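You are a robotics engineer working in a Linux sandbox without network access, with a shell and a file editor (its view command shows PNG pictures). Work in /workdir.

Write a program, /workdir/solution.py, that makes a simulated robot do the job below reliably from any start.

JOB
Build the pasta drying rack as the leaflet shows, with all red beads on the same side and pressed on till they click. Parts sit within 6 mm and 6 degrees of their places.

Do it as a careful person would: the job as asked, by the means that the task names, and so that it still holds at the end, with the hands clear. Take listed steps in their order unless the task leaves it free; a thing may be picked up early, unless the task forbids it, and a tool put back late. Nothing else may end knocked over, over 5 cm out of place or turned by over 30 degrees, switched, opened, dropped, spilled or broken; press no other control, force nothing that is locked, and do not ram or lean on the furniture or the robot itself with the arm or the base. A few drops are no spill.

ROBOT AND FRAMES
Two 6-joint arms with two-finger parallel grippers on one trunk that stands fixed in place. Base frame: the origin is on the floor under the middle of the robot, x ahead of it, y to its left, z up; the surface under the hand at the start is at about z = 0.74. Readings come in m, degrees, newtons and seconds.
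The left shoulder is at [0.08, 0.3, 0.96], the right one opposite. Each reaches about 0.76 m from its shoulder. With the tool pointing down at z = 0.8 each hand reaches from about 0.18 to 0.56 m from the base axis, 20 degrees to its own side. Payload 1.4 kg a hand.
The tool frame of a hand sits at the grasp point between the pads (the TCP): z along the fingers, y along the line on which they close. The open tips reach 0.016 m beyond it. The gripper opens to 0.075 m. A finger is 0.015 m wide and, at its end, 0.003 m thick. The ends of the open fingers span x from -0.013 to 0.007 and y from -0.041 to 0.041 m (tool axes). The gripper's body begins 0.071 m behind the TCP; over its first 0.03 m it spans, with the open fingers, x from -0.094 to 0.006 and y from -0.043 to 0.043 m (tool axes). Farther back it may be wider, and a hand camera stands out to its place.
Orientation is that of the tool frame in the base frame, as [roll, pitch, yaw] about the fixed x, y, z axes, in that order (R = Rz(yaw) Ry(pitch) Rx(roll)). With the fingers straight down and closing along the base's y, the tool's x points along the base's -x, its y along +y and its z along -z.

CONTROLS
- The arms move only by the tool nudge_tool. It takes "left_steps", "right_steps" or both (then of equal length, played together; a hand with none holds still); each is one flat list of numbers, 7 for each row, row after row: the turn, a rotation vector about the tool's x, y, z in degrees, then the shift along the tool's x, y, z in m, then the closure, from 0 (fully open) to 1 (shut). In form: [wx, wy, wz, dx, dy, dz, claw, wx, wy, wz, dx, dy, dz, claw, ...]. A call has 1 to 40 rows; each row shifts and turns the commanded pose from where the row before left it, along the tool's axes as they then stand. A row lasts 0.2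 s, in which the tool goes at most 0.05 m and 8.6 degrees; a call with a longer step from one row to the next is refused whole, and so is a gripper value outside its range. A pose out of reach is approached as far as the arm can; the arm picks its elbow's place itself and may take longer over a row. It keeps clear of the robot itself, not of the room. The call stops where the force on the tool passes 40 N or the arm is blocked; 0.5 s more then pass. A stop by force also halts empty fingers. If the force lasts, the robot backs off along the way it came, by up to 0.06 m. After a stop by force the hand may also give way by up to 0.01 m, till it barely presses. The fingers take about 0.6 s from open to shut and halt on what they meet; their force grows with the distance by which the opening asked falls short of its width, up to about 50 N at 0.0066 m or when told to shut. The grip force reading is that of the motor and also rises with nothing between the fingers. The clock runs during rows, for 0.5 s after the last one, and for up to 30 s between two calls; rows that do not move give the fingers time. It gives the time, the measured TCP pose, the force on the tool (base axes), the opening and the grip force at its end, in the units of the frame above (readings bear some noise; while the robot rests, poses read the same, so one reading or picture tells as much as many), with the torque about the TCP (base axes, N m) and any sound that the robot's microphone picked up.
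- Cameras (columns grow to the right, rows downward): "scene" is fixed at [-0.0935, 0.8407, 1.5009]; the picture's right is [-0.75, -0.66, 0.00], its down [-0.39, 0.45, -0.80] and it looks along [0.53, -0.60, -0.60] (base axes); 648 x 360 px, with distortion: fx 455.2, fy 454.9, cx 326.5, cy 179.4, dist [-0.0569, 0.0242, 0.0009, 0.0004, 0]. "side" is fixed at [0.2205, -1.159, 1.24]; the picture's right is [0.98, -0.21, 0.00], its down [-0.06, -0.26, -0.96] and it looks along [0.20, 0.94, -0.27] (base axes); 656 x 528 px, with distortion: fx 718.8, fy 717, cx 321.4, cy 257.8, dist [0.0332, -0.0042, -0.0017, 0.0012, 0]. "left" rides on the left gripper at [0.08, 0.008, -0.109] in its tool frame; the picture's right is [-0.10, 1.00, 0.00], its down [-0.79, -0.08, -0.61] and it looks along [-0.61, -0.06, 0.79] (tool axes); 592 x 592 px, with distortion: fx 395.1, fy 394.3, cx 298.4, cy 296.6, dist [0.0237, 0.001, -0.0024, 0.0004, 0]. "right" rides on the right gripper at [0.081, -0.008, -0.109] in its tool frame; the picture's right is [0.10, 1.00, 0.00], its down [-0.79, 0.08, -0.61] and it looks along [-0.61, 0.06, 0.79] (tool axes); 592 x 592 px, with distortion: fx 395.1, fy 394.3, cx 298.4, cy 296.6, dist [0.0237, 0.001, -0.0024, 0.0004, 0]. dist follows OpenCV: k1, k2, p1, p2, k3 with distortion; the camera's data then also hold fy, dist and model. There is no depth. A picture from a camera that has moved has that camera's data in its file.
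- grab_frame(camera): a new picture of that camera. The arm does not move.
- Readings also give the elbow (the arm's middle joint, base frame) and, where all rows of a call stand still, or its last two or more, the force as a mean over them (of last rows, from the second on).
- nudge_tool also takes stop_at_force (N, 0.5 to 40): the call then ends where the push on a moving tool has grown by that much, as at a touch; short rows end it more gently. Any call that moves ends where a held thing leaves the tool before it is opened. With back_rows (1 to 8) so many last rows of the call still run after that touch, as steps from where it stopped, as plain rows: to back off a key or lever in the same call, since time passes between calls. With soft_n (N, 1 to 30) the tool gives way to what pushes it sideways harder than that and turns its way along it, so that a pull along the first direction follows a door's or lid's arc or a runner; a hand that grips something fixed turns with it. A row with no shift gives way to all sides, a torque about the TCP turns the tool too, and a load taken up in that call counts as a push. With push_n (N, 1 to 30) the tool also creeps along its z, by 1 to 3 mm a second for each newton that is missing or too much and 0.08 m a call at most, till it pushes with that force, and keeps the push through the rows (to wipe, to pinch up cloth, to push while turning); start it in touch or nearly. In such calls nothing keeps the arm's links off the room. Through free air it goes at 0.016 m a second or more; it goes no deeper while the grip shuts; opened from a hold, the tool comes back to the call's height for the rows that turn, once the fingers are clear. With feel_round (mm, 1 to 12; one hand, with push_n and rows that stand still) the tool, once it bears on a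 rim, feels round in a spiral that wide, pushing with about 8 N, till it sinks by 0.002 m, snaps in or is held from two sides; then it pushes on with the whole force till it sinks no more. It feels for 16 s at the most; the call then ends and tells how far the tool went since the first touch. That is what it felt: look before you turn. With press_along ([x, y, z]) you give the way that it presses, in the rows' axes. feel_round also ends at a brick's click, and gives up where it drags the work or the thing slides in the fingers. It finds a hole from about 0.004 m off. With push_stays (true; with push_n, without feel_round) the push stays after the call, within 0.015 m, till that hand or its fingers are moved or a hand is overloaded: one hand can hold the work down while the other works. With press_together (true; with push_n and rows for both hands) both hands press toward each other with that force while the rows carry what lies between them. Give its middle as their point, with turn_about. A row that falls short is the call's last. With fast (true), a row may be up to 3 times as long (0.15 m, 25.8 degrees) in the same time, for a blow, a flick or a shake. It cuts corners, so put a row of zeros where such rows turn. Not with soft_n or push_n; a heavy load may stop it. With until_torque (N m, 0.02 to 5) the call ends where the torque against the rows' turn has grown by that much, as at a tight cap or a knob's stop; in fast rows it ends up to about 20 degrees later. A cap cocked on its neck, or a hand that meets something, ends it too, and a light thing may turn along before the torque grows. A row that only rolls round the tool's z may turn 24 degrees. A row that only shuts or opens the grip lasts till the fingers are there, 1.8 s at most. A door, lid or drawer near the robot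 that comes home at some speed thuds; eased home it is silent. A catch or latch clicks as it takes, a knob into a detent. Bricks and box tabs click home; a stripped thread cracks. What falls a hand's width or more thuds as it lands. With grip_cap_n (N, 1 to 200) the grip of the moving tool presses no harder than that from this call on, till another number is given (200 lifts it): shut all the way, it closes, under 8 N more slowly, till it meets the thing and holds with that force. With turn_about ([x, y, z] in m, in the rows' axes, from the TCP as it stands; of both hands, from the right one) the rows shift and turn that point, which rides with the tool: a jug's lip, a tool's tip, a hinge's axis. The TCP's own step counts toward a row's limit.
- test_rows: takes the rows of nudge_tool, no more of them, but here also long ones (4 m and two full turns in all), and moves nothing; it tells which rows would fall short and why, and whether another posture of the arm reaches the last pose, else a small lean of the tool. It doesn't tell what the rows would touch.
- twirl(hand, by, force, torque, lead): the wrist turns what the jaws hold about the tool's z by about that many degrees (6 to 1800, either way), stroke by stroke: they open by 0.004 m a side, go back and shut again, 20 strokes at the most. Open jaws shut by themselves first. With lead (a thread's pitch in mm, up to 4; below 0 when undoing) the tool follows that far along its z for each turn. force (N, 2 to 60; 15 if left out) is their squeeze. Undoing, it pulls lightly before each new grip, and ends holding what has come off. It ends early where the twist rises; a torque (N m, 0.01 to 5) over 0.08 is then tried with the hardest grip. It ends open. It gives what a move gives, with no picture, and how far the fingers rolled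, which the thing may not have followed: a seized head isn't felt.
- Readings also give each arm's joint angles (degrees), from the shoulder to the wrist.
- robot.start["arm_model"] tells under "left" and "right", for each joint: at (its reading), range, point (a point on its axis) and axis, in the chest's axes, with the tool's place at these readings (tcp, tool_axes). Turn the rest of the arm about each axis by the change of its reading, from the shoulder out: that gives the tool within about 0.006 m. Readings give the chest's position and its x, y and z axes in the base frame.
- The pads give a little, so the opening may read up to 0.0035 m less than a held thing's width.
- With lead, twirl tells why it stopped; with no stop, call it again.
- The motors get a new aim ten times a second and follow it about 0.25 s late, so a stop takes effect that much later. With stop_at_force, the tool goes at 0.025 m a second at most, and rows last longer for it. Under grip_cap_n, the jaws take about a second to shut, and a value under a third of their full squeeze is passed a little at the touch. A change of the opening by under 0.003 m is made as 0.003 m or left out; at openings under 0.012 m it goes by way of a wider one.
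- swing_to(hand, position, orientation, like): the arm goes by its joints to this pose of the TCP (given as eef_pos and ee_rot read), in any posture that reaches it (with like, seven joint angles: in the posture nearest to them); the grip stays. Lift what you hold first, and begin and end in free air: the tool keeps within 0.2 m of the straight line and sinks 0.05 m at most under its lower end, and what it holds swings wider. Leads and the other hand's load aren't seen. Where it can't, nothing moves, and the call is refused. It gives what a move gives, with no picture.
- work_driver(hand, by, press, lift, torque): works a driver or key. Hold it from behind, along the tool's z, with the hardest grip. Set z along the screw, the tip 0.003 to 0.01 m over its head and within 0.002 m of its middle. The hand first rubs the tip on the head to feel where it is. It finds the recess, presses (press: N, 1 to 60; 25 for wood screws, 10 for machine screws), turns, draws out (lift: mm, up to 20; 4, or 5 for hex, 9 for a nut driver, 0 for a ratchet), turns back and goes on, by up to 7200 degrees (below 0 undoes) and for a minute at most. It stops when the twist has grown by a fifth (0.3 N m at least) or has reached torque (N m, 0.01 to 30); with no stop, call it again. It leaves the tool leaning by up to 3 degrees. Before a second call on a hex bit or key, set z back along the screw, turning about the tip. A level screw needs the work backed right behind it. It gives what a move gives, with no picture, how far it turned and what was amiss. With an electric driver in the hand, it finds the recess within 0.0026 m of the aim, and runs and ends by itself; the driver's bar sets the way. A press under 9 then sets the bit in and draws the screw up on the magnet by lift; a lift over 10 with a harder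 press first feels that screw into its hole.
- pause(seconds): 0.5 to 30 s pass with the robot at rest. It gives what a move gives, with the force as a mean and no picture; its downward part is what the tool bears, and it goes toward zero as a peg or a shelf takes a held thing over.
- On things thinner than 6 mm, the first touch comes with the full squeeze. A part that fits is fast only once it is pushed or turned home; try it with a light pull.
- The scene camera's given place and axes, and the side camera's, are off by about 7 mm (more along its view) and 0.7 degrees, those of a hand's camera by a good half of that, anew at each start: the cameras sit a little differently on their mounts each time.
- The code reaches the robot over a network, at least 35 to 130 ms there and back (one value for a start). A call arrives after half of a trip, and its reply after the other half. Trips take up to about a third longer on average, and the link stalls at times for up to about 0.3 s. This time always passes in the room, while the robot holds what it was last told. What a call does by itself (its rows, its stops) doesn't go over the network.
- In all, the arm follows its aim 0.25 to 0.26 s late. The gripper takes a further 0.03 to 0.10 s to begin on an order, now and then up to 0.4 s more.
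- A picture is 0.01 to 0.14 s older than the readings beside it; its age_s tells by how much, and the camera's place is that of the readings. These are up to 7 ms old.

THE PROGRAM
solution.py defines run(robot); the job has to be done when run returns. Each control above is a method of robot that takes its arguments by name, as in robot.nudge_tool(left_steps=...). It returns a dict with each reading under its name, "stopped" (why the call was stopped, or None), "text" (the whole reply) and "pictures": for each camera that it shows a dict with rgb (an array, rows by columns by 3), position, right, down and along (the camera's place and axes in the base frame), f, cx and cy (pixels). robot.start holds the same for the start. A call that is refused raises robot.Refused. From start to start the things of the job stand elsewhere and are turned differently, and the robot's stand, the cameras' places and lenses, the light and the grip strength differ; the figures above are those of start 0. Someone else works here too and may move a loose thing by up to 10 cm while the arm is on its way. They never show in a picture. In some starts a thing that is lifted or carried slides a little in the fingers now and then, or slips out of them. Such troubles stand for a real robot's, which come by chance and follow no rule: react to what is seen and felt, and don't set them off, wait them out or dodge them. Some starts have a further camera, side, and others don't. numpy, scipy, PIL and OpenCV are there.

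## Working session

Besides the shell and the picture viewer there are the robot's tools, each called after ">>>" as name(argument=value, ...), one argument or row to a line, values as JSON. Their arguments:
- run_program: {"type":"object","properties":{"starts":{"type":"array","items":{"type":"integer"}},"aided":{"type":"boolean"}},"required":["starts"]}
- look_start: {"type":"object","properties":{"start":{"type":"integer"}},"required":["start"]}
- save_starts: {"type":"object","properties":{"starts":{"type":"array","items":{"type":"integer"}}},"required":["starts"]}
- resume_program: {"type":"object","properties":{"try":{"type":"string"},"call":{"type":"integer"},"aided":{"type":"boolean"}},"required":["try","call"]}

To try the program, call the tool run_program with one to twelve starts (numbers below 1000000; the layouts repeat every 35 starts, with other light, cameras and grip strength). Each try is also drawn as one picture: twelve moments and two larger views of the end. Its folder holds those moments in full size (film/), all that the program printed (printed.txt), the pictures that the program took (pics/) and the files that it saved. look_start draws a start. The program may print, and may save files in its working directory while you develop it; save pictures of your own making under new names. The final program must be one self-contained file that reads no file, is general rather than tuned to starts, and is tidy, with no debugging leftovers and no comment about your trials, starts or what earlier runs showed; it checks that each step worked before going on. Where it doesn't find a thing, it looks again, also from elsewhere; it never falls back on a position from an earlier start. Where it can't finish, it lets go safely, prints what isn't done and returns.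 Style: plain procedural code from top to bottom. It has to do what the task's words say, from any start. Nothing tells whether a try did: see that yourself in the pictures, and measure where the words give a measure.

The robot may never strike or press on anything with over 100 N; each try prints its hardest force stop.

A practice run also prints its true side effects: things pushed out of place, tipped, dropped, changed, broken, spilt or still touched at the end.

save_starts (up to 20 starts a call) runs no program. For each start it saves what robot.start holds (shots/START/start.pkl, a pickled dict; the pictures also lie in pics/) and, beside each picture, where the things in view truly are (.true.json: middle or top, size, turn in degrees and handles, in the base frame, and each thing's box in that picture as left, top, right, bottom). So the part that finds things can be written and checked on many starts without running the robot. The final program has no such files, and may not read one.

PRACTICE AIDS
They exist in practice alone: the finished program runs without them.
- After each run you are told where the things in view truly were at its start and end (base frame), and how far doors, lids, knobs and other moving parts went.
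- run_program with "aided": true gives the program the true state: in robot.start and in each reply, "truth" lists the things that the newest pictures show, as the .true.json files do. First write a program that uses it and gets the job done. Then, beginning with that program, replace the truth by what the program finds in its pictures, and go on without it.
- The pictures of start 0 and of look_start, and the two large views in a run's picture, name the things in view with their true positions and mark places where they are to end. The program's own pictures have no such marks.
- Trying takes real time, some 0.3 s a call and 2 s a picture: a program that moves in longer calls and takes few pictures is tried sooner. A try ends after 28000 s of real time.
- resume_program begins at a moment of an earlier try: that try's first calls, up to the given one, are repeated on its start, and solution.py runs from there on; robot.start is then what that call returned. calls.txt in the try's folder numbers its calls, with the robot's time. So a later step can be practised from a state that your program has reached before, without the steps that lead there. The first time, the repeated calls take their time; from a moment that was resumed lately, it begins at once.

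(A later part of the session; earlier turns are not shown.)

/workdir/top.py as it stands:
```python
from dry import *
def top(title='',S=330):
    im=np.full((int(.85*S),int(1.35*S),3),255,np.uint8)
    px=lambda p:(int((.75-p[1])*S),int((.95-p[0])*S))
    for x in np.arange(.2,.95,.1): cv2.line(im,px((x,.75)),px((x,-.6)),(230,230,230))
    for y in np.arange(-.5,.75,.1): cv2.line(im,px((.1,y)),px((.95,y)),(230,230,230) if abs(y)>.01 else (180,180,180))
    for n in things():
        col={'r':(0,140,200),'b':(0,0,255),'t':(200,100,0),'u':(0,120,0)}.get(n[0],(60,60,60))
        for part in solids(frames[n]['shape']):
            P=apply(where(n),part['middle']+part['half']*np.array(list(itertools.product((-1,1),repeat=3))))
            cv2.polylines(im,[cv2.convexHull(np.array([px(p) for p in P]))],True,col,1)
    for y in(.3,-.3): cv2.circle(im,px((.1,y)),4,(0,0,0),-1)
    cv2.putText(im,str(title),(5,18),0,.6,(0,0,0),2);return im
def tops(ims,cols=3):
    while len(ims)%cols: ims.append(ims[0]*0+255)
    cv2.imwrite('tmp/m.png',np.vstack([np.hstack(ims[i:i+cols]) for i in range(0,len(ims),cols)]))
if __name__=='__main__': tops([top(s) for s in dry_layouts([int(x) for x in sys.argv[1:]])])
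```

```bash
cd /workdir; cat src/k_handling.py src/g_motion.py src/h_travel.py
```

```text
# ---------------------------------------------------------------- taking and leaving things

BACK = shift(0, 0, -0.06)
WEIGHTS = {'upright': ((0, 0, 0.16), 1.3), 'tray': ((0, 0, 0), 0.8), 'rod': ((0.11, 0, 0), 0.22)}


def raised(T, height):
    return shift(0, 0, height) @ T


def choose(options, width, ignore=(), most=np.inf):
    """Of options (cost, hand, tool poses, plan), the plan that best keeps the arm from its limits and from things."""
    around, fingers, rated = {hand: obstacles(hand, ignore, False) for hand in HANDS}, hand_balls(width), []
    for cost, hand, poses, plan in options:
        found = list(itertools.takewhile(lambda entry: entry[1] > 2, (joints_for(hand, T) for T in poses)))
        if len(found) == len(poses):
            postures, rooms = zip(*found)
            cost += sum(math.exp(-room / 7) for room in rooms) + 3 * math.exp((2 - min(rooms)) / 2.5)
            rated.append((cost, hand, poses, postures, plan))
    least, best = most, None
    for cost, hand, poses, postures, plan in sorted(rated, key=lambda entry: entry[0]):
        for T, q in zip(poses, postures):
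            if cost < least:
                balls = arm_balls(hand, q, fingers)
                # The farther a part is from the fingertips, the less exactly its place is known.
                room = (gaps(balls, around[hand]) / (0.002 + 0.06 * length(balls[:, :3] - T[:3, 3]).clip(0, 0.2))).min()
                cost += 2 * math.exp(-2 * room) if room > 0 else np.inf
        if cost < least:
            least, best = cost, plan
    log('choose', round(least, 2), len(rated))
    if best is None:
        raise NoWay('no arm can do it from there')
    return best


def park(hand):
    arms[hand]['closure'] = 1.0
    travel(hand, PARK[hand])


def go(hand, T, then=()):
    """Takes the tool to a pose, from where it will go on to others. An idle arm that is in the way is parked."""
    other, tool = OTHER[hand], tool_balls(hand)
    q, room = joints_for(hand, T)
    if room < 0.5:
        raise NoWay('a place is out of reach')
    if not held(other):
        theirs = obstacles(hand)['arm']
        if min(between_arms(arm_balls(hand, joints_for(hand, U)[0], tool), theirs) for U in (T, *then)) < 0.03:
            park(other)
    try:
        travel(hand, q)
    except NoWay:
        if held(other):
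            raise
        park(other)
        travel(hand, q)


def watch(hands, *names):
    """Looks with the hands' cameras, and makes sure that each thing is seen."""
    unseen = look(hands, names)
    for name in names:
        if name in unseen:
            raise Unseen(name)


def approach(hand, name, grip, opening, tolerance, back=BACK):
    """Brings the open fingers round a thing; grip is the tool's pose in the thing's frame."""
    near = grip @ shift(*back[:3, 3] * 0.47)
    arms[hand]['closure'] = 1 - opening / 0.075
    go(hand, where(name) @ grip @ back, [where(name) @ grip])
    watch([hand], name)
    arms[hand]['way out'] = where(name) @ grip @ back
    slide(hand, where(name) @ near)
    watch([hand], name)
    settle(hand, where(name) @ near, tolerance * 2)
    slide(hand, where(name) @ grip, 0.006)
    settle(hand, where(name) @ grip, tolerance)
    watch([hand], name)
    if not settle(hand, where(name) @ grip, tolerance) and not settle(hand, where(name) @ grip, tolerance * 1.6):
        raise Failed('the fingers do not get round the ' + name)


def bear(hand, name):
    """Lets the arm allow for the weight of what it holds, or for none."""
    middle, weight = WEIGHTS.get(name and name.split()[0], ((0, 0, 0), 0))
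    arms[hand]['load'] = apply(frames[name]['pose'] if name else np.eye(4), middle), np.array([0, 0, -weight])
    arms[hand]['trim'] = np.zeros(6)


def pinch(hand, name, width):
    set_fingers(hand, 0)
    arms[hand]['held width'] = arms[hand]['width']
    log('  width', arms[hand]['width'])
    if not width - 0.004 < arms[hand]['width'] < width + 0.003:
        raise Failed('the fingers missed the ' + name)


def clasp(hand, name, grip, flat):
    """Lets a thing that the fingers have pinched ride on the hand."""
    frames[name]['taken from'] = frames[name]['parent'], frames[name]['pose']
    set_play(name, spread([0.7, 1, 0.7], [1.5, 1, 1.5]), grip)
    loosen(name, 1)
    attach(name, hand)
    insist(name, hand, np.eye(4), spread([50, 0.2, 50], [0.2 if flat else 50, 50, 0.2 if flat else 50]), grip)
    set_play(name, spread([2, 0.3, 2], [0.7, 3, 0.7]), grip)
    bear(hand, name)
    arms[hand]['way out'] = None


def let_go(hand, name, parent, opening, way_out):
    attach(name, parent)
    bear(hand, None)
    arms[hand]['way out'] = way_out
    set_fingers(hand, opening)


def withdraw(hand):
    """Takes a hand back out of the tight place that it is in, if any."""
    if arms[hand].get('way out') is not None:
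        try:
            slide(hand, arms[hand]['way out'])
        except NoWay:
            back_off(hand)
        arms[hand]['way out'] = None


def holding(name, T):
    """The tool's pose that puts the held thing at T."""
    return T @ inverse(frames[name]['pose'])


def miss_of(name, T, point=np.eye(4)):
    """How far a frame on a thing is from T, in mm and degrees."""
    return twist_of(inverse(T) @ where(name) @ point) / spread(1, 1)


def enter(hand, name, point, mouth, check, look_anew=None):
    """Puts a frame on the held thing into the opening at mouth(), whose x axis leads in. Joints that start from
    rest jerk, so it takes a run-up. Runs that end short of the opening show how to correct the aim."""
    aim, gains = np.zeros(6), itertools.chain([0.9, 0.6, 0.5], itertools.repeat(0.35))

    def tool_for(depth):
        return holding(name, mouth() @ shift(depth * MM, 0, 0) @ from_twist((aim + aside) * spread(1, 1)) @ inverse(point))

    def run_to(depth):
        start, near = tool_for(-25), tool_for(-10)
        path = straight(hand, where(hand), start, 0.008)[0]
        glide(hand, path + path[-1:] + straight(hand, start, near, 0.005)[0] + straight(hand, near, tool_for(depth), 0.003)[0])

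    def rehearse():
        run_to(-3)
        miss = miss_of(name, mouth() @ shift(-3 * MM, 0, 0), point)
        aim[:] = np.clip(aim - next(gains) * (miss - aside), [-5] * 3 + [-1] * 3, [5] * 3 + [1] * 3)

    def looked(pushed):
        check(pushed)
        return miss_of(name, mouth(), point)

    for attempt, (y, z) in enumerate(((0, 0), (0, 0), (0, 1.3), (0, -1.3), (1.3, 0), (-1.3, 0))):
        aside = np.array([0, y, z, 0, 0, 0])
        for _ in range(1 if attempt else 3):
            rehearse()
        if look_anew and attempt in (2, 4):
            look_anew(name)
        for _ in range(3):
            surprise = length((miss_of(name, mouth(), point) - looked(0))[1:3])
            log('  surprise', surprise.round(1))
            rehearse()
            if surprise < 0.8:
                break
        run_to(8)
        log('  pushed', miss_of(name, mouth(), point).round(1))
        miss = looked(1)
        log('  seen', miss.round(1), 'aim', aim.round(1))
        if 1 < miss[0] < 5 and length(miss[1:3]) < 1.5:
            slide(hand, tool_for(11), 0.003)
            miss = looked(1)
            log('  seen', miss.round(1))
        if miss[0] > 5 and length(miss[1:3]) < 2.5:
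            return
    raise Failed('the %s does not go in' % name)


# ---------------------------------------------------------------- moving against the joints' friction

KICK = np.array([2.4, 2.0, 1.7, 1.35, 1.5, 1.45])           # pulse that just moves a joint, in lags
KICK_GAIN = np.array([0.25, 0.55, 0.42, 0.35, 0.33, 0.36])  # step for each degree of pulse beyond that
KICK_NOISE = np.array([0.12, 0.3, 0.15, 0.1, 0.07, 0.05])
LARGEST_KICK = 0.7


def friction(hand, q):
    """The command that leaves the joints free of strain at q, and by how much they trail a moving one."""
    own, load = torques(hand, q)
    lag = np.array([0.33, 0.33, 0.3, 0.75, 0.8, 0.7]) + np.array([0.108] * 3 + [0.2] * 3) * abs(own + load)
    return q - load / STIFFNESS - [0, 0.12, 0.12, 0, 0, 0] + arms[hand]['trim'], lag


def send(commands, fast=False):
    """Plays lists of commanded joint angles, one list for each hand that is to move."""
    swept = {hand: arms[hand].pop('swept', 0) for hand in commands}
    for first in range(0, max(map(len, commands.values())), 40):
        steps = {}
        for hand, path in commands.items():
            arm, rows = arms[hand], []
            arm['swept'] = swept[hand]
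            for q in path[first:first + 40]:
                step = twist_of(inverse(arm['command']) @ tool_at(hand, q, True))
                step /= max(1, max(length(step[:3]) / 0.049, length(step[3:]) / 0.148) / (3 if fast else 1))
                turn, move = (step[3:] / DEG).round(2), step[:3].round(4)
                arm['command'] = arm['command'] @ from_twist(np.r_[move, turn * DEG])
                rows += turn.tolist() + move.tolist() + [float(arm['closure'])]
            steps[hand + '_steps'] = rows
        take_readings(state['robot'].nudge_tool(fast=fast, **steps))
        state['heard'] += ''.join(line for line in state['reply']['text'].splitlines() if line.startswith('heard'))
        if state['reply']['stopped']:
            reason = state['reply']['stopped']
            for hand in commands:
                reset_command(hand)
            raise Failed('the arm was stopped: ' + reason)


def reset_command(hand):
    """Sets the commanded pose to the present one."""
    reply = state['reply']
    arms[hand]['command'] = read_pose(reply, hand)
    try:
        take_readings(state['robot'].swing_to(hand=hand, position=list(reply[hand + '_eef_pos']),
                                              orientation=list(reply[hand + '_ee_rot'])))
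    except state['robot'].Refused:
        pass


def leading(hand, path):
    """The commands for a list of true joint angles, each ahead by the joint's lag and backlash."""
    arm, commands, last, lead = arms[hand], [], true_joints(hand), np.zeros(6)
    slack = arm['slack']
    for q in path:
        lead = np.clip(lead + (q - last) / 0.1, -1, 1)
        slack = np.clip(slack - BACKLASH * (q - last) / 0.1, -BACKLASH, BACKLASH)
        rest, lag = friction(hand, q - joint_errors(hand, q - joint_errors(hand, q)) + arm['slack'] - slack)
        commands.append(rest + lead * lag)
        last = q
    arm['swept'] = np.ptp([true_joints(hand)] + path, axis=0) > 0.6
    return commands + commands[-1:] * 2


def glide(hand, path):
    send({hand: leading(hand, path)})


def in_steps(corners, metres=0.035, degrees=5.0):
    """Joint angles along straight lines between the corners, in steps that begin and end gently."""
    path = []
    for a, b in zip(corners, corners[1:]):
        reach = abs(b - a) @ [0.5, 0.45, 0.35, 0.2, 0.15, 0.05] * DEG
        count = int(max(reach / metres, length(b - a) / degrees)) + 2
        even = np.arange(1, count + 1) / count
        path += [a + (b - a) * share for share in even - np.sin(2 * np.pi * even) / 20]
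    return path


def straight(hand, start, goal, metres):
    """Joint angles along a straight line of the tool, and their least room to the limits."""
    step = twist_of(inverse(start) @ goal)
    count = int(max(length(step[:3]), length(step[3:]) * 0.25) / metres) + 1
    found = [joints_for(hand, start @ from_twist(step * (i + 1) / count)) for i in range(count)]
    return [q for q, _ in found], min(room for _, room in found)


def slide(hand, goal, metres=0.01):
    """Moves the tool on a straight line, by so much in each row."""
    path, room = straight(hand, where(hand), goal, metres)
    if room < 0.5:
        raise NoWay('a place is out of reach')
    glide(hand, path)


def best_joint_steps(effect, miss):
    """The joint steps that leave the least miss, allowing for how unsure each joint's step is."""
    noise, best = length(effect.T), (np.inf, None)
    for used in itertools.product((False, True), repeat=6):
        used, steps = np.array(used), np.zeros(6)
        if used.any():
            part = effect[:, used]
            steps[used] = np.linalg.solve(part.T @ part + np.diag((0.05 * noise[used]) ** 2 + 0.05), part.T @ miss)
            unsure = np.hypot(KICK_NOISE, np.minimum(0.3 * abs(steps), 0.15)) * noise * used
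            rest = abs(effect @ steps - miss)
            cost = np.sum(rest ** 2 + 100 * (rest - 0.7).clip(0) ** 2) + np.sum(unsure ** 2)
            if cost < best[0]:
                best = cost, steps
    return best[1]


def kick(hand, steps):
    """Moves joints by small steps: a short pulse for the finest, a held command for the others."""
    arm = arms[hand]
    before = arm['q']
    rest, lag = friction(hand, before)
    pulsed = (steps != 0) & (abs(steps) < LARGEST_KICK)
    way = (steps > 0).astype(int), np.arange(6)
    held = np.where(pulsed, rest, rest + steps + np.sign(steps) * lag)
    peak = np.where(pulsed, rest + np.sign(steps) * (KICK * lag + arm['extra'][way]) + steps / KICK_GAIN, held)
    send({hand: [held, peak, held]}, fast=True)
    short = (steps - (arm['q'] - before)) * (steps != 0)
    arm['trim'] = np.clip(arm['trim'] + short * np.where(pulsed, 0.1 / KICK_GAIN, 0.4), -lag, lag)
    arm['extra'][way] = np.clip(arm['extra'][way] + 0.25 * short * np.sign(steps) * pulsed / KICK_GAIN, -0.5 * lag, 0.8 * lag)


def settle(hand, goal, tolerance, point=np.eye(4), tries=12, blend=np.eye(6)):
    """Brings a frame fixed on the tool to a goal, within a tolerance on the blended miss in that frame's axes."""
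    weights = blend / tolerance[:, None]
    for left in range(tries, -1, -1):
        chain = links(hand, true_joints(hand))
        back = inverse(chain[6] @ point)
        miss = weights @ twist_of(back @ goal)
        if abs(miss).max() < 1 or not left:
            return abs(miss).max() < 1
        kick(hand, best_joint_steps(weights @ adjoint(back) @ screws(chain) * DEG, miss))


def set_fingers(hand, width):
    """Opens or shuts the fingers to a width, with the arm at rest."""
    arms[hand]['closure'] = float(np.clip(1 - width / 0.075, 0, 1))
    send({hand: [friction(hand, arms[hand]['q'])[0]] * 5})


# ---------------------------------------------------------------- finding ways and viewpoints

LEVERS = np.array([0.55, 0.55, 0.45, 0.3, 0.25, 0.15]) * DEG
PARK = {'left': np.array([50, -25, 110, 70, 0, 0.0]), 'right': np.array([-50, -25, 110, 70, 0, 0.0])}


def find_way(hand, start, goal, room_at, margin):
    """Corners of a way in joint space that keeps a margin, less near its ends. None if there is none."""
    ends = [(q, room_at(q) - 0.002) for q in (start, goal)]

    def free_until(a, b):
        total, gone = length((b - a) * LEVERS) + 1e-9, 0.0
        while True:
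            q = a + (b - a) * min(1, gone / total)
            spare = room_at(q) - min([margin] + [room + 0.2 * length((q - end) * LEVERS) for end, room in ends])
            if spare < 0 or gone >= total:
                return 1.0 if spare >= 0 else max(0, gone - 0.03) / total
            gone += max(0.008, spare * 0.8)

    random, trees, way = state['random'], [[[start]], [[goal]]], [start, goal]
    for attempt in range(500 if free_until(start, goal) < 1 else 0):
        aim, size = start if random.random() < 0.5 else goal, random.choice([6, 15, 30])
        if random.random() < 0.5:
            aim = joints_for(hand, shift(*(random.normal(size=3) + [-0.5, 0, 0.3]) * size * 0.004) @ tool_at(hand, aim))[0]
        else:
            aim = aim + random.normal(size=6) * size
        aim, reached = aim.clip(LIMITS[0] + [50, 20, 20, 5, 5, 5], LIMITS[1] - [50, 20, 15, 5, 5, 5]), []
        for tree in trees[::1 if attempt % 2 else -1]:
            branch = min(tree, key=lambda nodes: length((nodes[-1] - aim) * LEVERS))
            share = free_until(branch[-1], aim)
            aim = branch[-1] + (aim - branch[-1]) * share
            tree.append(branch + [aim])
            reached.append(share)
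        way = trees[0][-1] + trees[1][-1][-2::-1] if reached[1] == 1 else None
        if way:
            break
    for _ in range(40 if way and len(way) > 2 else 0):
        i, j = sorted(random.choice(len(way) - 1, 2, replace=False)) if len(way) > 2 else (0, 0)
        a, b = (way[k] + (way[k + 1] - way[k]) * random.choice([0, random.random(), 1]) for k in (i, j))
        if j > i and free_until(a, b) == 1:
            way = way[:i + 1] + [a, b] + way[j + 1:]
            way = [q for k, q in enumerate(way) if k == 0 or length(q - way[k - 1]) > 0.01]
    return way


def travel(hand, goal, margin=0.03):
    """Takes the arm to these true joint angles through free air."""
    tool, around = tool_balls(hand), obstacles(hand)
    arms[hand]['trim'] = np.zeros(6)
    for room in (margin, margin * 0.6, margin * 0.3):
        way = find_way(hand, true_joints(hand), goal, lambda q: clearance(arm_balls(hand, q, tool), around), room)
        if way:
            return glide(hand, in_steps(way))
    raise NoWay('there is no free way for the %s arm' % hand)
```

```bash
cd /workdir; cat src/l_foot.py src/e_room.py; ls runs/043_start65/pics | tail -20; grep -n "tray" runs/043_start65/printed.txt | head
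```

```text
# ---------------------------------------------------------------- the foot

def outline(half_x, half_y):
    """Balls along the edge of a flat thing."""
    return np.array([(x, y, 4, 0) for x in np.linspace(-half_x, half_x, 15) for y in np.linspace(-half_y, half_y, 9)
                     if abs(x) == half_x or abs(y) == half_y]) * MM


def on_the_table(name):
    """The blocks that a thing may meet when it is drawn over the table."""
    around = obstacles('left', family(name), False)
    return {key: around[key][1:] for key in ('into', 'half', 'round')} | {'arm': None}


def site_cost(T, around):
    """How awkward it is to build on a foot at T: the holes must be in reach, and the wrists need room at the parts."""
    T = T if T[1, 0] > 0 else T @ rot_z(180)
    x, y = T[:2, 3]
    bearing = math.atan2(y, x) / DEG
    beads, heads = (abs(apply(inverse(T), [where(name)[:3, 3] for name in names])) for names in (BEADS, RODS))
    left, right = (length((apply(T, [side, 0.03, 0]) - SHOULDER[hand][:3, 3])[:2]) for hand, side in zip(HANDS, (0.23, -0.23)))
    excesses = [(0.015 - clearance(moved_balls(T, outline(134.3, 73.7)), around)) / 0.008,
                (math.hypot(x, y) - 0.625) / 0.025, (left - 0.567) / 0.012, (right - 0.595) / 0.012,
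                (0.17 - beads[:, 1].min()) / 0.017, (0.065 - length((heads[:, :2] - 0.115).clip(0)).min()) / 0.02]
    return np.exp(excesses).sum() + ((heading(T) - 78 - max(bearing, 0)) / 12) ** 2 + ((bearing - 5) / 20) ** 2


def drag_way(name, goal, edge):
    """Poses on a way over the table that keeps a thing clear of the others, or None."""
    around, start, ways = on_the_table(name), where(name), []
    turn = (heading(goal) - heading(start) + 180) % 360 - 180
    shares = np.linspace(0, 1, int(max(length((goal - start)[:2, 3]) / 0.006, abs(turn) / 2)) + 3)
    for bow in [np.zeros(2)] + list(state['random'].normal(size=(60, 2)) * 0.04):
        way = [on_table(*start[:2, 3] + (goal - start)[:2, 3] * share + bow * math.sin(share * math.pi), heading(start) + turn * share)
               for share in shares]
        room = [clearance(moved_balls(T, edge), around) for T in way]
        ways.append((min(min(room) - min(0.02, room[0], room[-1]), 0) - 0.02 * length(bow), way))
    spare, way = max(ways, key=lambda entry: entry[0])
    return way if spare > -0.008 else None


def draw(name, goal, grips, edge, opening):
    """Takes hold of a thing and draws it over the table toward a goal, as far as one grip allows.
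    The grips are given as the tool's pose on the thing and the width between the fingers."""
    options, ways = [], filter(None, (drag_way(name, goal @ rot_z(flip), edge) for flip in (0, 180)))
    for whole, share, hand, (grip, width) in itertools.product(ways, (1, 0.7, 0.4), HANDS, grips):
        way = whole[:math.ceil(len(whole) * share)]
        poses = [way[i] @ grip for i in np.linspace(0, len(way) - 1, 5).astype(int)] + [way[i] @ grip @ BACK for i in (0, -1)]
        options.append((len(whole) / 10 + 5 * (1 - share), hand, poses, (hand, grip, width, way)))
    hand, grip, width, way = choose(options, opening, [name])
    park(OTHER[hand])
    approach(hand, name, grip, opening, spread(2.5, [1.5, 3, 1.5]))
    pinch(hand, name, width)
    hold = inverse(where(name)) @ where(hand)
    attach(name, hand)
    try:
        glide(hand, [joints_for(hand, T @ hold)[0] for T in way[1:]])
    finally:
        let_go(hand, name, None, opening, where(hand) @ BACK)
        put_on_table(name, where(name), 6, 3)
    withdraw(hand)
    take_view(hand, [name])
    watch([hand], name)


def set_up_foot():
    """Draws the foot to where both arms can work on the rack, if it does not stand well."""
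    grips = [(shift(side * SOCKET * MM, 0, 0.045) @ rot_z(turn) @ rot_y(180 - pitch), 0.0386 if turn % 180 else 0.0524)
             for side, turn, pitch in itertools.product((-1, 1), range(0, 360, 90), range(-30, 61, 10))]
    for _ in range(5):
        around, now = on_the_table('foot'), where('foot')
        sites = [on_table(*site) for site in grid(np.arange(0.46, 0.7, 0.01), np.arange(-0.3, 0.3, 0.01), range(68, 100, 5))]
        costs = [site_cost(T, around) + length((T - now)[:2, 3]) * 2 for T in sites]
        log('site', round(site_cost(now, around), 2), round(min(costs), 2), sites[np.argmin(costs)][:2, 3], round(heading(sites[np.argmin(costs)])))
        if site_cost(now, around) < min(costs) + 0.7:
            return
        draw('foot', sites[np.argmin(costs)], grips, outline(134.3, 73.7), 0.072)


# ---------------------------------------------------------------- keeping clear of things

ROOM = [block(500, 0, 1500, 1500, 0, 740), block(0, 0, 160, 440, 835, 900), block(-50, 0, 50, 50, 900, 1700)]


def hand_balls(width):
    """Balls (x, y, z, radius) that fill the gripper and its camera, in the tool's frame."""
    balls = [(x, side * (width / 2 / MM + y), z, 1) for z, least, thick in FINGER for side in (-1, 1)
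             for x in np.linspace(least, 6, min((6 - least) // 7 + 1, 6)) for y in ((1, thick - 1) if z <= 0 else (1.5,))]
    balls += [(x, y, z, 12) for x in np.linspace(-84, -4, 5) for y in np.linspace(-33, 33, 4) for z in (-79, -95)]
    balls += [(-44, 0, z, 33) for z in range(-110, -210, -20)]
    balls += [(x, 0, -125, 9) for x in range(0, 80, 15)] + [(88, 0, -120, 23)]
    return np.array(balls) * MM


def moved_balls(T, balls):
    return np.c_[apply(T, balls[:, :3]), balls[:, 3]]


def shape_balls(shape):
    balls = []
    for part in solids(shape):
        radius = part['half'].min()
        axes = [np.linspace(radius - half, half - radius, int((half - radius) / 0.008 + 1.7)) for half in part['half']]
        balls += [np.r_[part['middle'] + point, radius] for point in itertools.product(*axes)]
    return np.array(balls)


def tool_balls(hand, width=None):
    """Balls of the gripper and of what it holds."""
    balls = [hand_balls(arms[hand]['width'] if width is None else width)]
    for name in things():
        if carrier(name) == hand:
            balls.append(moved_balls(inverse(where(hand)) @ where(name), shape_balls(frames[name]['shape'])))
    return np.vstack(balls)


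def link_balls(chain):
    shoulder, elbow, wrist = chain[1:4, :3, 3]
    balls = [np.r_[apply(chain[3], [0.074, 0, 0.065]), 0.04], np.r_[wrist, 0.042]]
    balls += [np.r_[elbow + (wrist - elbow) * share, 0.045] for share in np.linspace(0, 0.85, 7)]
    return np.array(balls + [np.r_[shoulder + (elbow - shoulder) * share, 0.05] for share in (0.5, 0.75)])


def arm_balls(hand, q, tool):
    chain = links(hand, q)
    return np.vstack([moved_balls(chain[6], tool), link_balls(chain)])


def obstacles(hand, ignore=(), other=True):
    """Blocks of all that the hand must not touch, and the balls of the other arm."""
    placed = [(np.eye(4), part) for part in ROOM]
    for name in things():
        if carrier(name) != hand and name not in ignore:
            placed += [(where(name), part) for part in solids(frames[name]['shape'])]
    second = OTHER[hand]
    return {'into': np.array([inverse(T @ shift(*part['middle'])) for T, part in placed]),
            'half': np.array([part['half'] for _, part in placed]),
            'round': np.array([part['round'] for _, part in placed]),
            'arm': arm_balls(second, true_joints(second), hand_balls(arms[second]['width']))[::-2] if other else None}


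def gaps(balls, around):
    """How far each ball is from the blocks."""
    local = balls[:, :3] @ around['into'][:, :3, :3].transpose(0, 2, 1) + around['into'][:, None, :3, 3]
    local[around['round'], :, 1] = length(local[around['round'], :, 1:])
    local[around['round'], :, 2] = 0
    outside = abs(local) - around['half'][:, None]
    return (length(outside.clip(0)) + outside.max(2).clip(None, 0)).min(0) - balls[:, 3]


def between_arms(mine, theirs):
    return (length(mine[::-2, None, :3] - theirs[:, :3]) - mine[::-2, 3:] - theirs[:, 3]).min() - 0.02


def clearance(balls, around):
    gap = gaps(balls, around).min()
    return gap if around['arm'] is None else min(gap, between_arms(balls, around['arm']))


266_left.json
266_left.png
275_left.json
275_left.png
276_side.json
276_side.png
277_scene.json
277_scene.png
278_right.json
278_right.png
279_left.json
279_left.png
282_left.json
282_left.png
284_left.json
284_left.png
287_left.json
287_left.png
293_left.json
293_left.png
```

View /workdir/runs/043_start65/film.png

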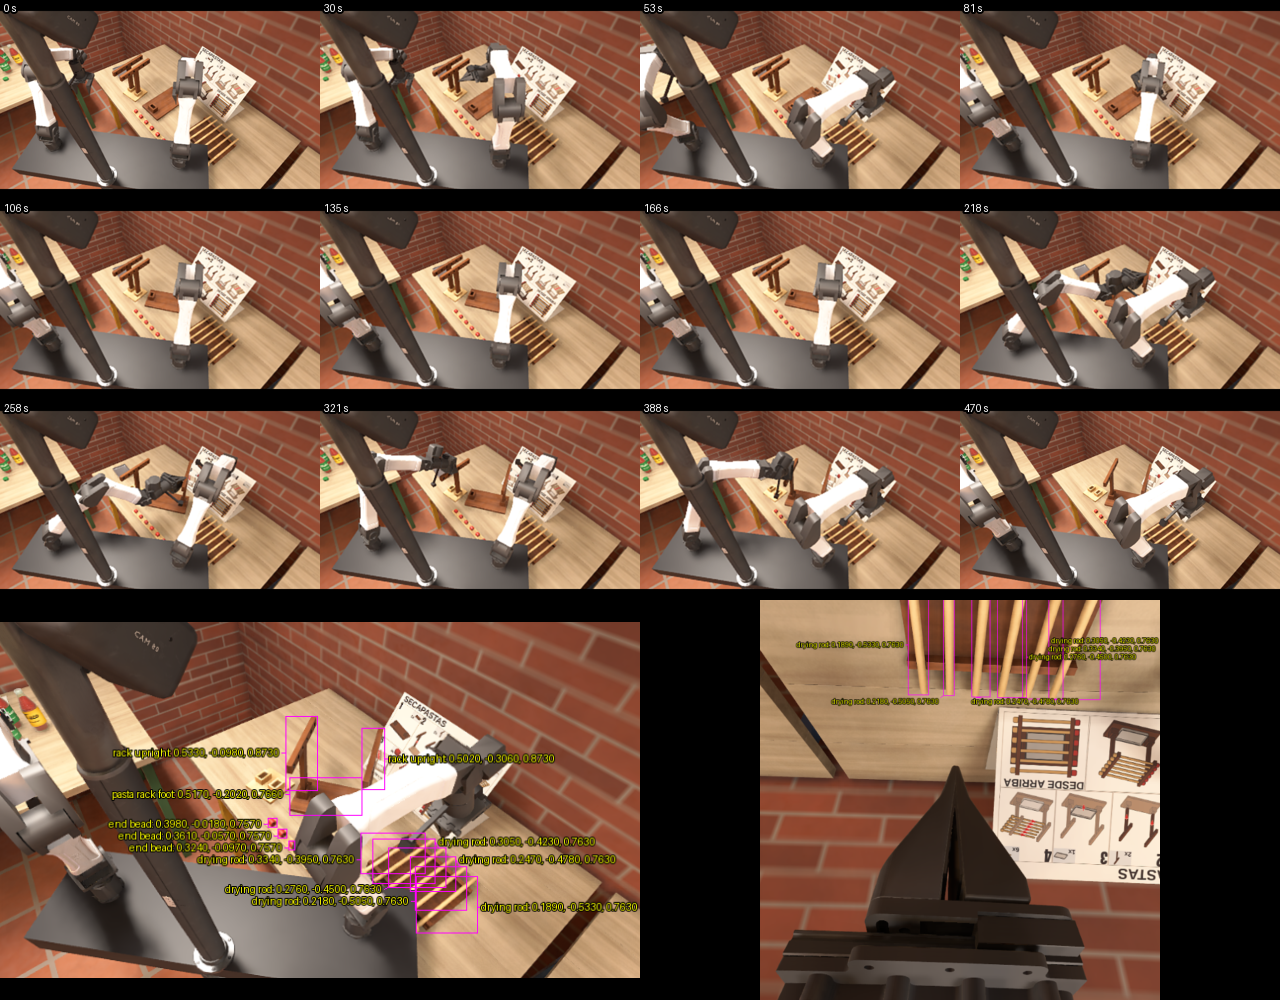

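```bash
cd /workdir; cat t4.py | head -90; ls shots | head -80 | tr '\n' ' '; python - <<'E'
import json,glob
print(open(glob.glob('shots/30/pics/*scene.true.json')[0]).read()[:1500])
E
```

```text
from top import *
def why(options,width,ignore=()):
    res=[];around={h:obstacles(h,ignore,False) for h in HANDS};F=hand_balls(width)
    for cost,hand,poses,plan in list(options):
        f=[joints_for(hand,T) for T in poses];r=min(x[1] for x in f)
        if r>2:
            g=[gaps(arm_balls(hand,q,F),around[hand]) for q,_ in f];j=int(np.argmin([x.min() for x in g]))
            res.append((g[j].min(),j,int(g[j].argmin())-len(g[j]),r,f[j][0].round(0),poses[j][:3,3],poses[j][:3,2]))
    res.sort(key=lambda e:-e[0]);print(' options',len(res))
    for e in res[:N]: print('  gap %.3f at %d ball %d room %.0f'%e[:4],*e[4:])
    if STOP: raise SystemExit
STOP=True
_ch=core.choose
def ch(options,width,ignore=(),most=np.inf):
    options=list(options)
    try: return _ch(options,width,ignore,most)
    except NoWay: (most==np.inf and why(options,width,ignore));raise
core.choose=ch
N=3
if __name__=='__main__':
    for s in dry_layouts([int(x) for x in sys.argv[2:]]):
        try: dry_job(s,sys.argv[1])
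        except SystemExit: print(s,'stopped');pickle.dump(belief(),open('tmp/stop%d.pkl'%s,'wb'))
0 1 10 100 101 102 103 105 106 107 108 109 11 110 111 112 113 114 115 116 117 118 119 12 120 121 122 123 124 125 126 127 128 129 13 130 131 132 133 134 135 136 137 138 14 15 16 17 19 2 20 21 22 23 24 25 26 27 28 29 3 30 31 32 33 4 44 5 53 6 7 8 {"time_s": 0.0, "things": [{"name": "pasta rack foot", "centre": [0.502, -0.191, 0.766], "size": [0.27, 0.15, 0.052], "yaw": -41.0, "tilt": 0, "foot_top_z": [0.74, 0.792], "box": [297, 136, 375, 206]}, {"name": "flour tray", "centre": [0.767, 0.169, 0.749], "size": [0.156, 0.11, 0.018], "yaw": 41.0, "tilt": 0, "foot_top_z": [0.74, 0.758], "box": [247, 78, 286, 116]}, {"name": "rack upright", "centre": [0.584, 0.053, 0.867], "size": [0.016, 0.236, 0.23], "yaw": -123.0, "tilt": 0, "foot_top_z": [0.752, 0.982], "box": [241, 73, 304, 137]}, {"name": "rack upright", "centre": [0.549, 0.0, 0.867], "size": [0.016, 0.236, 0.23], "yaw": -123.0, "tilt": 0, "foot_top_z": [0.752, 0.982], "box": [254, 84, 316, 148]}, {"name": "drying rod", "centre": [0.334, -0.395, 0.763], "size": [0.023, 0.023, 0.26], "yaw": -136.0, "tilt": 90, "foot_top_z": [0.752, 0.775], "box": [374, 205, 427, 238]}, {"name": "drying rod", "centre": [0.305, -0.423, 0.763], "size": [0.023, 0.023, 0.26], "yaw": -136.0, "tilt": 90, "foot_top_z": [0.752, 0.775], "box": [369, 214, 435, 258]}, {"name": "drying rod", "centre": [0.276, -0.45, 0.763], "size": [0.023, 0.023, 0.26], "yaw": -136.0, "tilt": 90, "foot_top_z": [0.752, 0.775], "box": [373, 224, 443, 266]}, {"name": "drying rod", "centre": [0.247, -0.478, 0.763], "size": [0.023, 0.023, 0.26], "yaw": -136.0, "tilt": 90, "foot_top_z": [0.752, 0.775], "box": [394, 235, 451, 270]}, {"name": "drying rod", "centre": [0.218, -0.505,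 0.763], "size": [0.023, 0.023, 0.26], "yaw
```

```bash
cd /workdir; cat src/j_looking.py src/i_finding.py
```

```text
# ---------------------------------------------------------------- looking

KINDS = ('foot', 'cradle', 'leaflet', 'holder', 'strip', 'tray')
LOOKOUTS = {'right': [[7, -22, 103, 79, 17, 23], [-24, -5, 102, 43, 39, -85], [8, 1, 90, 69, 39, -96],
                      [-10, -25, 108, 72, 33, 5], [11, -1, 98, 69, 49, 67], [-15, -5, 100, 70, 15, -60]],
            'left': [[21, -25, 110, 77, -32, 31], [-24, -24, 103, 70, 8, -57], [-12, -18, 103, 73, 14, -55],
                     [22, -14, 102, 70, -13, 63], [29, -4, 111, 68, -57, -95], [24, -4, 90, 73, 2, 60]]}


def points_of(name, shares):
    return sum(shares[part][1] for part in family(name) if part in shares)


def share_of(name, fits):
    """The share of the edges of a thing, and of all on it, that the fits to some pictures have found."""
    weights = np.array([1 - 20 / (points_of(name, shares) + 20) for shares in fits])
    found = [overall({part: shares[part] for part in family(name) if part in shares}) for shares in fits]
    return weights @ found / max(sum(weights), 0.1)


def follow(pictures, names, watched):
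    """Takes in pictures. A watched thing that fits badly is sought farther off. Tells which things are not seen."""
    for name in watched:
        loosen(name, 0.05)
    tie_rods()
    before, loosened = snapshot(), []
    first = [observe(picture, names) for picture in pictures]
    fits, belief = first, snapshot()
    watched = [name for name in watched if sum(points_of(name, shares) for shares in first) >= 20]
    for name, times in itertools.product(watched, (1, 4)):
        if share_of(name, fits) < 0.66:
            restore(before)
            for entry in loosened + [(name, times)]:
                loosen(*entry)
            tie_rods()
            trial = [observe(pictures[i], names) for i in np.argsort([-points_of(name, shares) for shares in first])]
            if share_of(name, trial) > max(0.5, share_of(name, fits) + 0.13 + 0.02 * times):
                log('  wide', name, times, *np.round([share_of(name, fits), share_of(name, trial)], 2))
                fits, belief, loosened = trial, snapshot(), loosened + [(name, times)]
    restore(belief)
    return [name for name in watched if share_of(name, fits) < 0.42]


def look(cameras, names, widely=True):
    """Takes pictures of these things, with what they stand on and what stands there too. Tells which are not seen."""
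    pictures = list(map(take_picture, cameras))
    watched = list(dict.fromkeys(part for name in names for part in lineage(name)))
    unseen = follow(pictures, [name for name in fitted() if lineage(name)[0] in watched],
                    [name for name in watched if name != 'tray' and widely])
    if 'tray' in watched:
        unseen += follow(list(map(hues, pictures)), ['tray'], ['tray'])
    return unseen


def back_off(hand):
    """Takes a hand out from among the things, the way that leaves it the most room."""
    start, around, balls = where(hand), obstacles(hand, other=False), tool_balls(hand)

    def merit(way):
        path, room = way
        return np.mean([min(0.04, clearance(arm_balls(hand, q, balls), around)) for q in path]) + min(room - 3, 0) * 0.005

    ways = sorted(unit(state['random'].normal(size=(150, 3)) + [-0.7, 0, 0.3]), key=lambda way: way[0])
    glide(hand, max((straight(hand, start, shift(*way * 0.07) @ start, 0.01) for way in ways), key=merit)[0])


def lookouts(hand):
    """Postures from which a hand's camera overlooks the table. The wrist is turned a little anew each time."""
    anew, arms[hand]['has looked'] = 'has looked' in arms[hand], True
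    return LOOKOUTS[hand] + state['random'].uniform(-1, 1, (6, 6)) * [5, 0, 0, 6, 10, 15] * anew


def survey():
    """Finds all things from postures high above the table, and with them the errors of arms and cameras."""
    pictures = [take_picture(camera, state['robot'].start) for camera in state['lenses'] if camera not in HANDS]
    for hand, wanted in (('right', KINDS[:4]), ('left', KINDS), ('right', KINDS)):
        if hand == 'left':
            back_off(hand)
        elif wanted == KINDS and all(kind in frames for kind in KINDS):
            break
        arms[hand]['closure'] = 1.0
        for count, q in enumerate(lookouts(hand), 1):
            travel(hand, q, 0.04)
            pictures.append(take_picture(hand))
            if hand == 'left':
                observe(pictures[-1], fitted())
            for kind in KINDS if count >= 3 else ():
                if kind not in frames:
                    find(kind, pictures, TINTS if count == 6 and kind in wanted else TINTS[:1])
            if count >= 3 and all(kind in frames for kind in wanted):
                break
        travel(hand, PARK[hand], 0.04)
    missing = [kind for kind in KINDS if kind not in frames]
    if missing:
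        raise Failed('not found: ' + ', '.join(missing))


def view_rows(hand, q, names):
    """What a look from these joint angles would tell, as rows of measurements of deviation 1."""
    now, lens = arms[hand]['q'], state['lenses'][hand]
    arms[hand]['q'] = q - joint_errors(hand, q)
    picture, (robot, balls) = {'camera': hand + ' camera', 'lens': lens}, robot_screens()
    links_to = {name: relative(name, hand + ' camera') for name in names}
    edges = visible_edges(picture, {name: T for name, (T, _) in links_to.items()},
                          robot + screens_of(name for name in things() if name not in names), balls)
    arms[hand]['q'] = now
    rows = [np.zeros((1, len(state['cov'])))]
    for name, (points, directions) in edges.items():
        _, normals, slopes = edge_pixels(lens, links_to[name][0], points, directions)
        slopes = np.einsum('na,nam->nm', normals, slopes) / (0.6 * max(1, len(points) / 20) ** 0.5)
        slopes = np.vstack([np.eye(7)[0], np.c_[slopes[:, 6] * swell_of(name), slopes[:, :6]]])
        rows.append(np.linalg.qr(slopes, 'r')[1:, 1:] @ links_to[name][1])
    return np.vstack(rows)


def doubt_left(H, rows):
    shared = H @ state['cov'] @ rows.T
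    return np.trace(H @ state['cov'] @ H.T - shared @ np.linalg.solve(rows @ state['cov'] @ rows.T + np.eye(len(rows)), shared.T))


def take_view(hand, parts, other=None, point=np.eye(4), tolerance=spread(1, 1), keep_clear=(), anew=False):
    """Takes a hand's camera to where it tells best how a frame on some things lies, or lies to another thing: after they
    have moved, or anew, to add to the last look. The other hand must stay free to go through the poses in keep_clear."""
    random, second, names = state['random'], OTHER[hand], parts + [other] if other else parts
    target = np.mean([where(name) @ point for name in parts], 0)[:3, 3]
    around, tool = obstacles(hand), tool_balls(hand)
    for T in keep_clear:
        around['arm'] = np.vstack([around['arm'], moved_balls(T, tool_balls(second))[::-2],
                                   link_balls(links(second, joints_for(second, T)[0]))[::2]])
    views, now = [], true_joints(hand)
    for _ in range(5000):
        way = unit(random.normal(size=3) + unit(target - SHOULDER[hand][:3, 3]) + [0, 0, -0.5])
        side = unit(np.cross(way, random.normal(size=3)))
        eye = pose(np.c_[np.cross(side, way), side, way], target - way * random.uniform(0.15, 0.35))
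        q, room = joints_for(hand, eye @ rot_y(17) @ rot_x(random.uniform(-15, 15)) @ shift(-0.08, 0, 0.109))
        if room > 5 and clearance(arm_balls(hand, q, tool), around) > 0.035:
            views.append(q)
        if len(views) == 90:
            break
    views += [now] * int(clearance(arm_balls(hand, now, tool), around) > 0.025)
    saved, times = snapshot(), 0.1 if anew else 1
    for name in parts + [frames[other]['parent'] or other] if other else parts:
        loosen(name, times)
    for arm in arms.values():
        passing = np.arange(6, 12) + arm['place'].start
        state['cov'][passing, passing] += (PASSING * times) ** 2
    H = np.vstack([adjoint(inverse(point)) @ relative(name, other)[1] / tolerance[:, None] for name in parts])
    known = view_rows(second, true_joints(second), [] if anew else names) / 2
    sights = np.array([unit(target - (tool_at(hand, q) @ frames[hand + ' camera']['pose'])[:3, 3]) for q in views + [now]])
    costs = [doubt_left(H, np.vstack([known, view_rows(hand, q, names)])) * (1 + length((q - now) * LEVERS))
             * (4 if anew and sight @ sights[-1] > 0.9 else 1) for q, sight in zip(views, sights)]
    restore(saved)
    for index in np.argsort(costs)[:3]:
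        try:
            return None if views[index] is now else travel(hand, views[index])
        except NoWay:
            pass
    raise Failed('the %s camera has no view of the %s' % (hand, parts[0]))


# ---------------------------------------------------------------- finding things by their colours
# A pattern is a list of groups of points (mm) that should have a colour, or should not. Its first
# point is the one that is put on pixels of that colour.

COLOURS = {'table': (0, 0, 0.05, 0.07), 'dark': (0.35, -0.22, 0.15, 0.15), 'light': (0.03, -0.19, 0.12, 0.1),
           'red': (0.8, 0.07, 0.27, 0.16), 'pale': (-0.08, 0.19, 0.1, 0.11)}   # against the table's, and deviations
TINTS = ((0, 0), (0.1, -0.06), (0.2, -0.04), (0.22, -0.18), (-0.08, 0.1))      # shade is redder, and glare paler
LEAN = rot_y(29.5)


def grid(xs, ys, zs):
    return list(itertools.product(xs, ys, zs))


def ring(half_x, half_y, z):
    return (grid(np.linspace(-0.8, 0.8, 5) * half_x, (-half_y, half_y), [z])
            + grid((-half_x, half_x), np.linspace(-0.8, 0.8, 4) * half_y, [z]))


BEAD_PLACES = (27, -27, 81, -81, 135, -135)
PATTERNS = {
    'foot': [('dark', True, [(0, 0, 18)] + ring(127, 67, 18)), ('dark', True, grid((-60, -20, 20, 60), (-35, 0, 35), [18])),
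             ('dark', False, ring(155, 92, 12))],
    'cradle': [('light', True, grid((0, -55, 55), (20, -20, 60, -60, 100, -100), [23])),
               ('dark', True, grid((-80, -30, 30, 80), (-80, -40, 0, 40, 80), [16])),
               ('light', True, grid([-127], [y + side for y in HOLES for side in (-7, 7)], [27]) + grid([112], HOLES, [23])),
               ('dark', False, ring(115, 140, 10))],
    'holder': [('dark', True, grid((32, -32), [0], range(50, 200, 20))),
               ('dark', True, grid((32, -32), (-110, -80, -40, 40, 80, 110), [215])),
               ('light', True, ring(52, 50, 12) + grid((32, -32), (-20, 20), [24])), ('dark', False, ring(80, 80, 0))],
    'strip': [('red', True, grid(BEAD_PLACES, [0], [17])), ('red', False, grid(range(-162, 163, 54), (-10, 10), [10]))],
    'tray': [('pale', True, [(0, 0, 10)] + ring(66, 43, 10)), ('table', True, ring(95, 72, 10))],
    'upright': [('dark', True, grid(range(190, 0, -30), [0], [12])), ('dark', True, grid([215], range(-110, 111, 44), [12])),
                ('dark', False, grid((20, 70, 120, 170), (-35, 35), [8]) + grid((180, 250), (-100, -60, 60, 100), [8]))],
    'leaflet': [('pale', True, apply(LEAN, grid([0], (0, -200, -140, -70, 70, 140, 200), (8, 292))
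                                     + grid([0], (-202, 202), (50, 100, 150, 200, 250)))),
                ('pale', False, apply(LEAN, grid([0], (-180, -90, 0, 90, 180), (-15, 315))
                                      + grid([0], (-225, 225), (150, 200, 250))))]}


def chroma_map(picture):
    """Each pixel's colour against the table's, or not a number where the robot hides it."""
    logs = np.log(cv2.blur(picture['rgb'], (3, 3)).astype(np.float32) + 10)
    chroma, table = logs[..., ::2] - logs[..., 1:2], np.array([0.15, -0.23])
    some = chroma[::4, ::4].reshape(-1, 2)
    for width in (0.06, 0.04, 0.03, 0.02):
        weight = np.exp(-(length(some - table) / width) ** 2 / 2) + 1e-9
        table = np.clip(weight @ some / weight.sum(), [0.07, -0.33], [0.25, -0.15])
    lens, camera = picture['lens'], where(picture['camera'])
    x, y = np.meshgrid(*(np.arange(4, size, 8.0) for size in lens['size']))
    rays = np.stack([(x - lens['cx']) / lens['f'], (y - lens['cy']) / lens['fy'], 1 + 0 * x], -1).reshape(-1, 3) @ camera[:3, :3].T
    ends = camera[:3, 3] + rays * ((TABLE + 0.06 - camera[2, 3]) / np.minimum(rays[:, 2:], -0.2))
    mask = hidden(ends, camera[:3, 3], *robot_screens()).reshape(x.shape)
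    mask = cv2.resize(mask.astype(np.uint8), lens['size'], interpolation=cv2.INTER_NEAREST)
    mask[[0, -1]] = mask[:, [0, -1]] = 1
    return np.where(mask[..., None], np.nan, chroma - table).astype(np.float32)


def best_match(picture, pattern, tint):
    """The score and the pose on the table at which a pattern agrees best with a picture."""
    if 'chroma' not in picture:
        picture['chroma'] = chroma_map(picture)
    maps = {name: np.exp(-length((picture['chroma'] - tint - COLOURS[name][:2]) / COLOURS[name][2:]) ** 4 / 4)
            for name in {group[0] for group in pattern}}
    back, lens, random = inverse(where(picture['camera'])), picture['lens'], state['random']
    anchor = np.array(pattern[0][2][0]) * MM

    def values(tries, colour, points):
        cos, sin = np.cos(tries[:, 2:] * DEG), np.sin(tries[:, 2:] * DEG)
        x, y, z = (np.array(points) * MM - anchor).T
        places = np.stack([tries[:, :1] + cos * x - sin * y, tries[:, 1:2] + sin * x + cos * y, TABLE + anchor[2] + z + 0 * cos], -1)
        pixels = (project(lens, apply(back, places)) + 0.5).astype(int).clip(0, np.array(lens['size']) - 1)
        return maps[colour][pixels[..., 1], pixels[..., 0]]

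    def scores(tries, stride):
        out = 1
        for colour, wanted, points in pattern:
            value = values(tries, colour, points[::stride if len(points) > 8 else 1])
            out = out * np.where(np.isnan(value), 0.3 if wanted else 0.7, value if wanted else 1 - value).mean(1)
        return out

    tries = np.array(grid(np.arange(0.05, 1.0, 0.005), np.arange(-0.8, 0.85, 0.005), [0]))
    tries = tries[values(tries, pattern[0][0], pattern[0][2][:1])[:, 0] > 0.5]
    known = hidden(tries + [0, 0, TABLE + anchor[2]], inverse(back)[:3, 3], screens_of(things()))
    tries = random.permutation(tries[~known])[:1200]
    if not len(tries):
        return 0, np.eye(4)
    tries = (tries[:, None] + np.arange(0, 360, 12)[:, None] * [0, 0, 1]).reshape(-1, 3)
    tries[:, 2] += random.uniform(-6, 6, len(tries))
    score = scores(tries, 3)
    for keep, step in ((150, 8), (60, 5), (30, 3), (10, 1.5)):
        tries = np.repeat(tries[np.argsort(-score)[:keep]], 2400 // keep, 0)
        tries[1:] += random.normal(size=(len(tries) - 1, 3)) * step * [MM, MM, 0.6]
        score = scores(tries, 1)
    return score.max(), on_table(*tries[score.argmax()]) @ shift(-anchor[0], -anchor[1], 0)


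RODS, BEADS = (['%s %d' % (kind, i) for i in range(6)] for kind in ('rod', 'bead'))
UPRIGHTS = ['upright 0', 'upright 1']


def put_on_table(name, T, mm, degrees, shape=None):
    put(name, None, on_table(*T[:2, 3], heading(T)), spread([mm, mm, 0.5], [0.05, 0.05, degrees]), shape)
    set_play(name, spread([3, 3, 0], [0, 0, 1.5]))


def put_found(kind, T):
    """Sets a thing on the table with all that lies in it."""
    shape = {'foot': FOOT, 'cradle': CRADLE, 'holder': HOLDER, 'strip': STRIP, 'tray': TRAY, 'leaflet': None}[kind]
    if kind == 'strip' and T[1, 0] > 0:
        T = T @ rot_z(180)      # the beads' bores face right
    put_on_table(kind if shape else 'stand', T, 60, 10, shape)
    if kind == 'cradle':
        for name, y in zip(RODS, HOLES):
            put(name, kind, shift(-127 * MM, y * MM, 23 * MM), spread([2, 0.6, 1], [0, 0.15, 0.25]), ROD)
    if kind == 'holder':
        for name, x in zip(UPRIGHTS, (-32, 32)):
            put(name, kind, shift(x * MM, 0, 12 * MM), spread([1, 1, 0.5], [2, 2, 2]), UPRIGHT)
    if kind == 'strip':
        for name, x in zip(BEADS, sorted(BEAD_PLACES)):
            put(name, kind, shift(x * MM, 0, 17 * MM), spread([2, 0.7, 0.4], [0, 0.5, 2]), BEAD)
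    if kind == 'leaflet':
        put(kind, 'stand', LEAN, spread(2, 1), LEAFLET)


def fitted():
    return [name for name in things() if name not in ('strip', 'tray')]


def in_view(picture, names):
    """How many edge points of these things a picture should show."""
    set_posture(picture['posture'])
    back, (robot, balls) = inverse(where(picture['camera'])), robot_screens()
    rest = robot + screens_of(name for name in things() if name not in names)
    return sum(len(points) for points, _ in visible_edges(picture, {name: back @ where(name) for name in names}, rest, balls).values())


def stands_free(name):
    """Whether a thing keeps out of the other things."""
    balls = moved_balls(where(name), shape_balls(frames[name]['shape'][:1]))
    return clearance(balls, obstacles('left', family(name), False)) > -0.008


def borne_out(name, first, pictures, within):
    """Fits a thing with all on it to one picture, then to those that show it best. Tells the share of edges found."""
    names, shares = [part for part in family(name) if part in things() and part != 'strip'], {}
    for i in range(5):
        picture = pictures[0] if i else first
        set_posture(picture['posture'])
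        seen = observe(hues(picture) if name == 'tray' else picture, names, 0.5, 100 if i else within)
        shares.update({(i, part): share for part, share in seen.items()})
        if overall(shares) < 0.45:
            break
        rest = [(in_view(other, names), other) for other in pictures if other is not picture]
        pictures = [other for count, other in sorted(rest, key=lambda entry: -entry[0]) if count > 40]
        if not pictures:
            break
    return overall(shares) * (1 if i else 0.85)


def best_guess(name, guesses, place, pictures, within):
    """Tries guesses (weight, picture, pose) of where a thing is, and keeps the best. Tells whether one held."""
    before, now = snapshot(), posture()
    best = 0.55, before
    for weight, first, T in guesses:
        if best[0] < 0.72:
            restore(before)
            place(T)
            merit = weight * borne_out(name, first, pictures, within)
            if merit > best[0] and stands_free(name):
                best = merit, snapshot()
    restore(best[1])
    set_posture(now)
    log('guess', name, round(best[0], 2), where(name)[:3, 3].round(3) if name in frames else '')
    return best[1] is not before


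def colour_guesses(pattern, pictures, tint):
    before, matches = snapshot(), []
    for picture in pictures:
        set_posture(picture['posture'])
        matches.append(best_match(picture, pattern, tint) + (picture,))
    restore(before)
    matches.sort(key=lambda match: -match[0])
    return [(min(1, score / 0.5) ** 0.3, picture, T) for score, T, picture in matches[:4] if score > 0.15]


def find(kind, pictures, tints=TINTS):
    """Looks for a thing by its colours, and tells whether its edges bear the find out."""
    return any(best_guess(kind, colour_guesses(PATTERNS[kind], pictures, tint), lambda T: put_found(kind, T), pictures, 6)
               for tint in tints)


def find_near(name, pictures):
    """Looks for a thing with all that is on it around the place where it was."""
    offsets = sorted((offset for offset in grid(*[np.linspace(-0.09, 0.09, 5)] * 2, [0]) if length(offset) < 0.12), key=length)
    guesses = [(1, picture, shift(*offset) @ where(name)) for offset in offsets for picture in pictures[-3:]]
    return best_guess(name, guesses, lambda T: put_on_table(name, T, 25, 8), pictures, 100)
```

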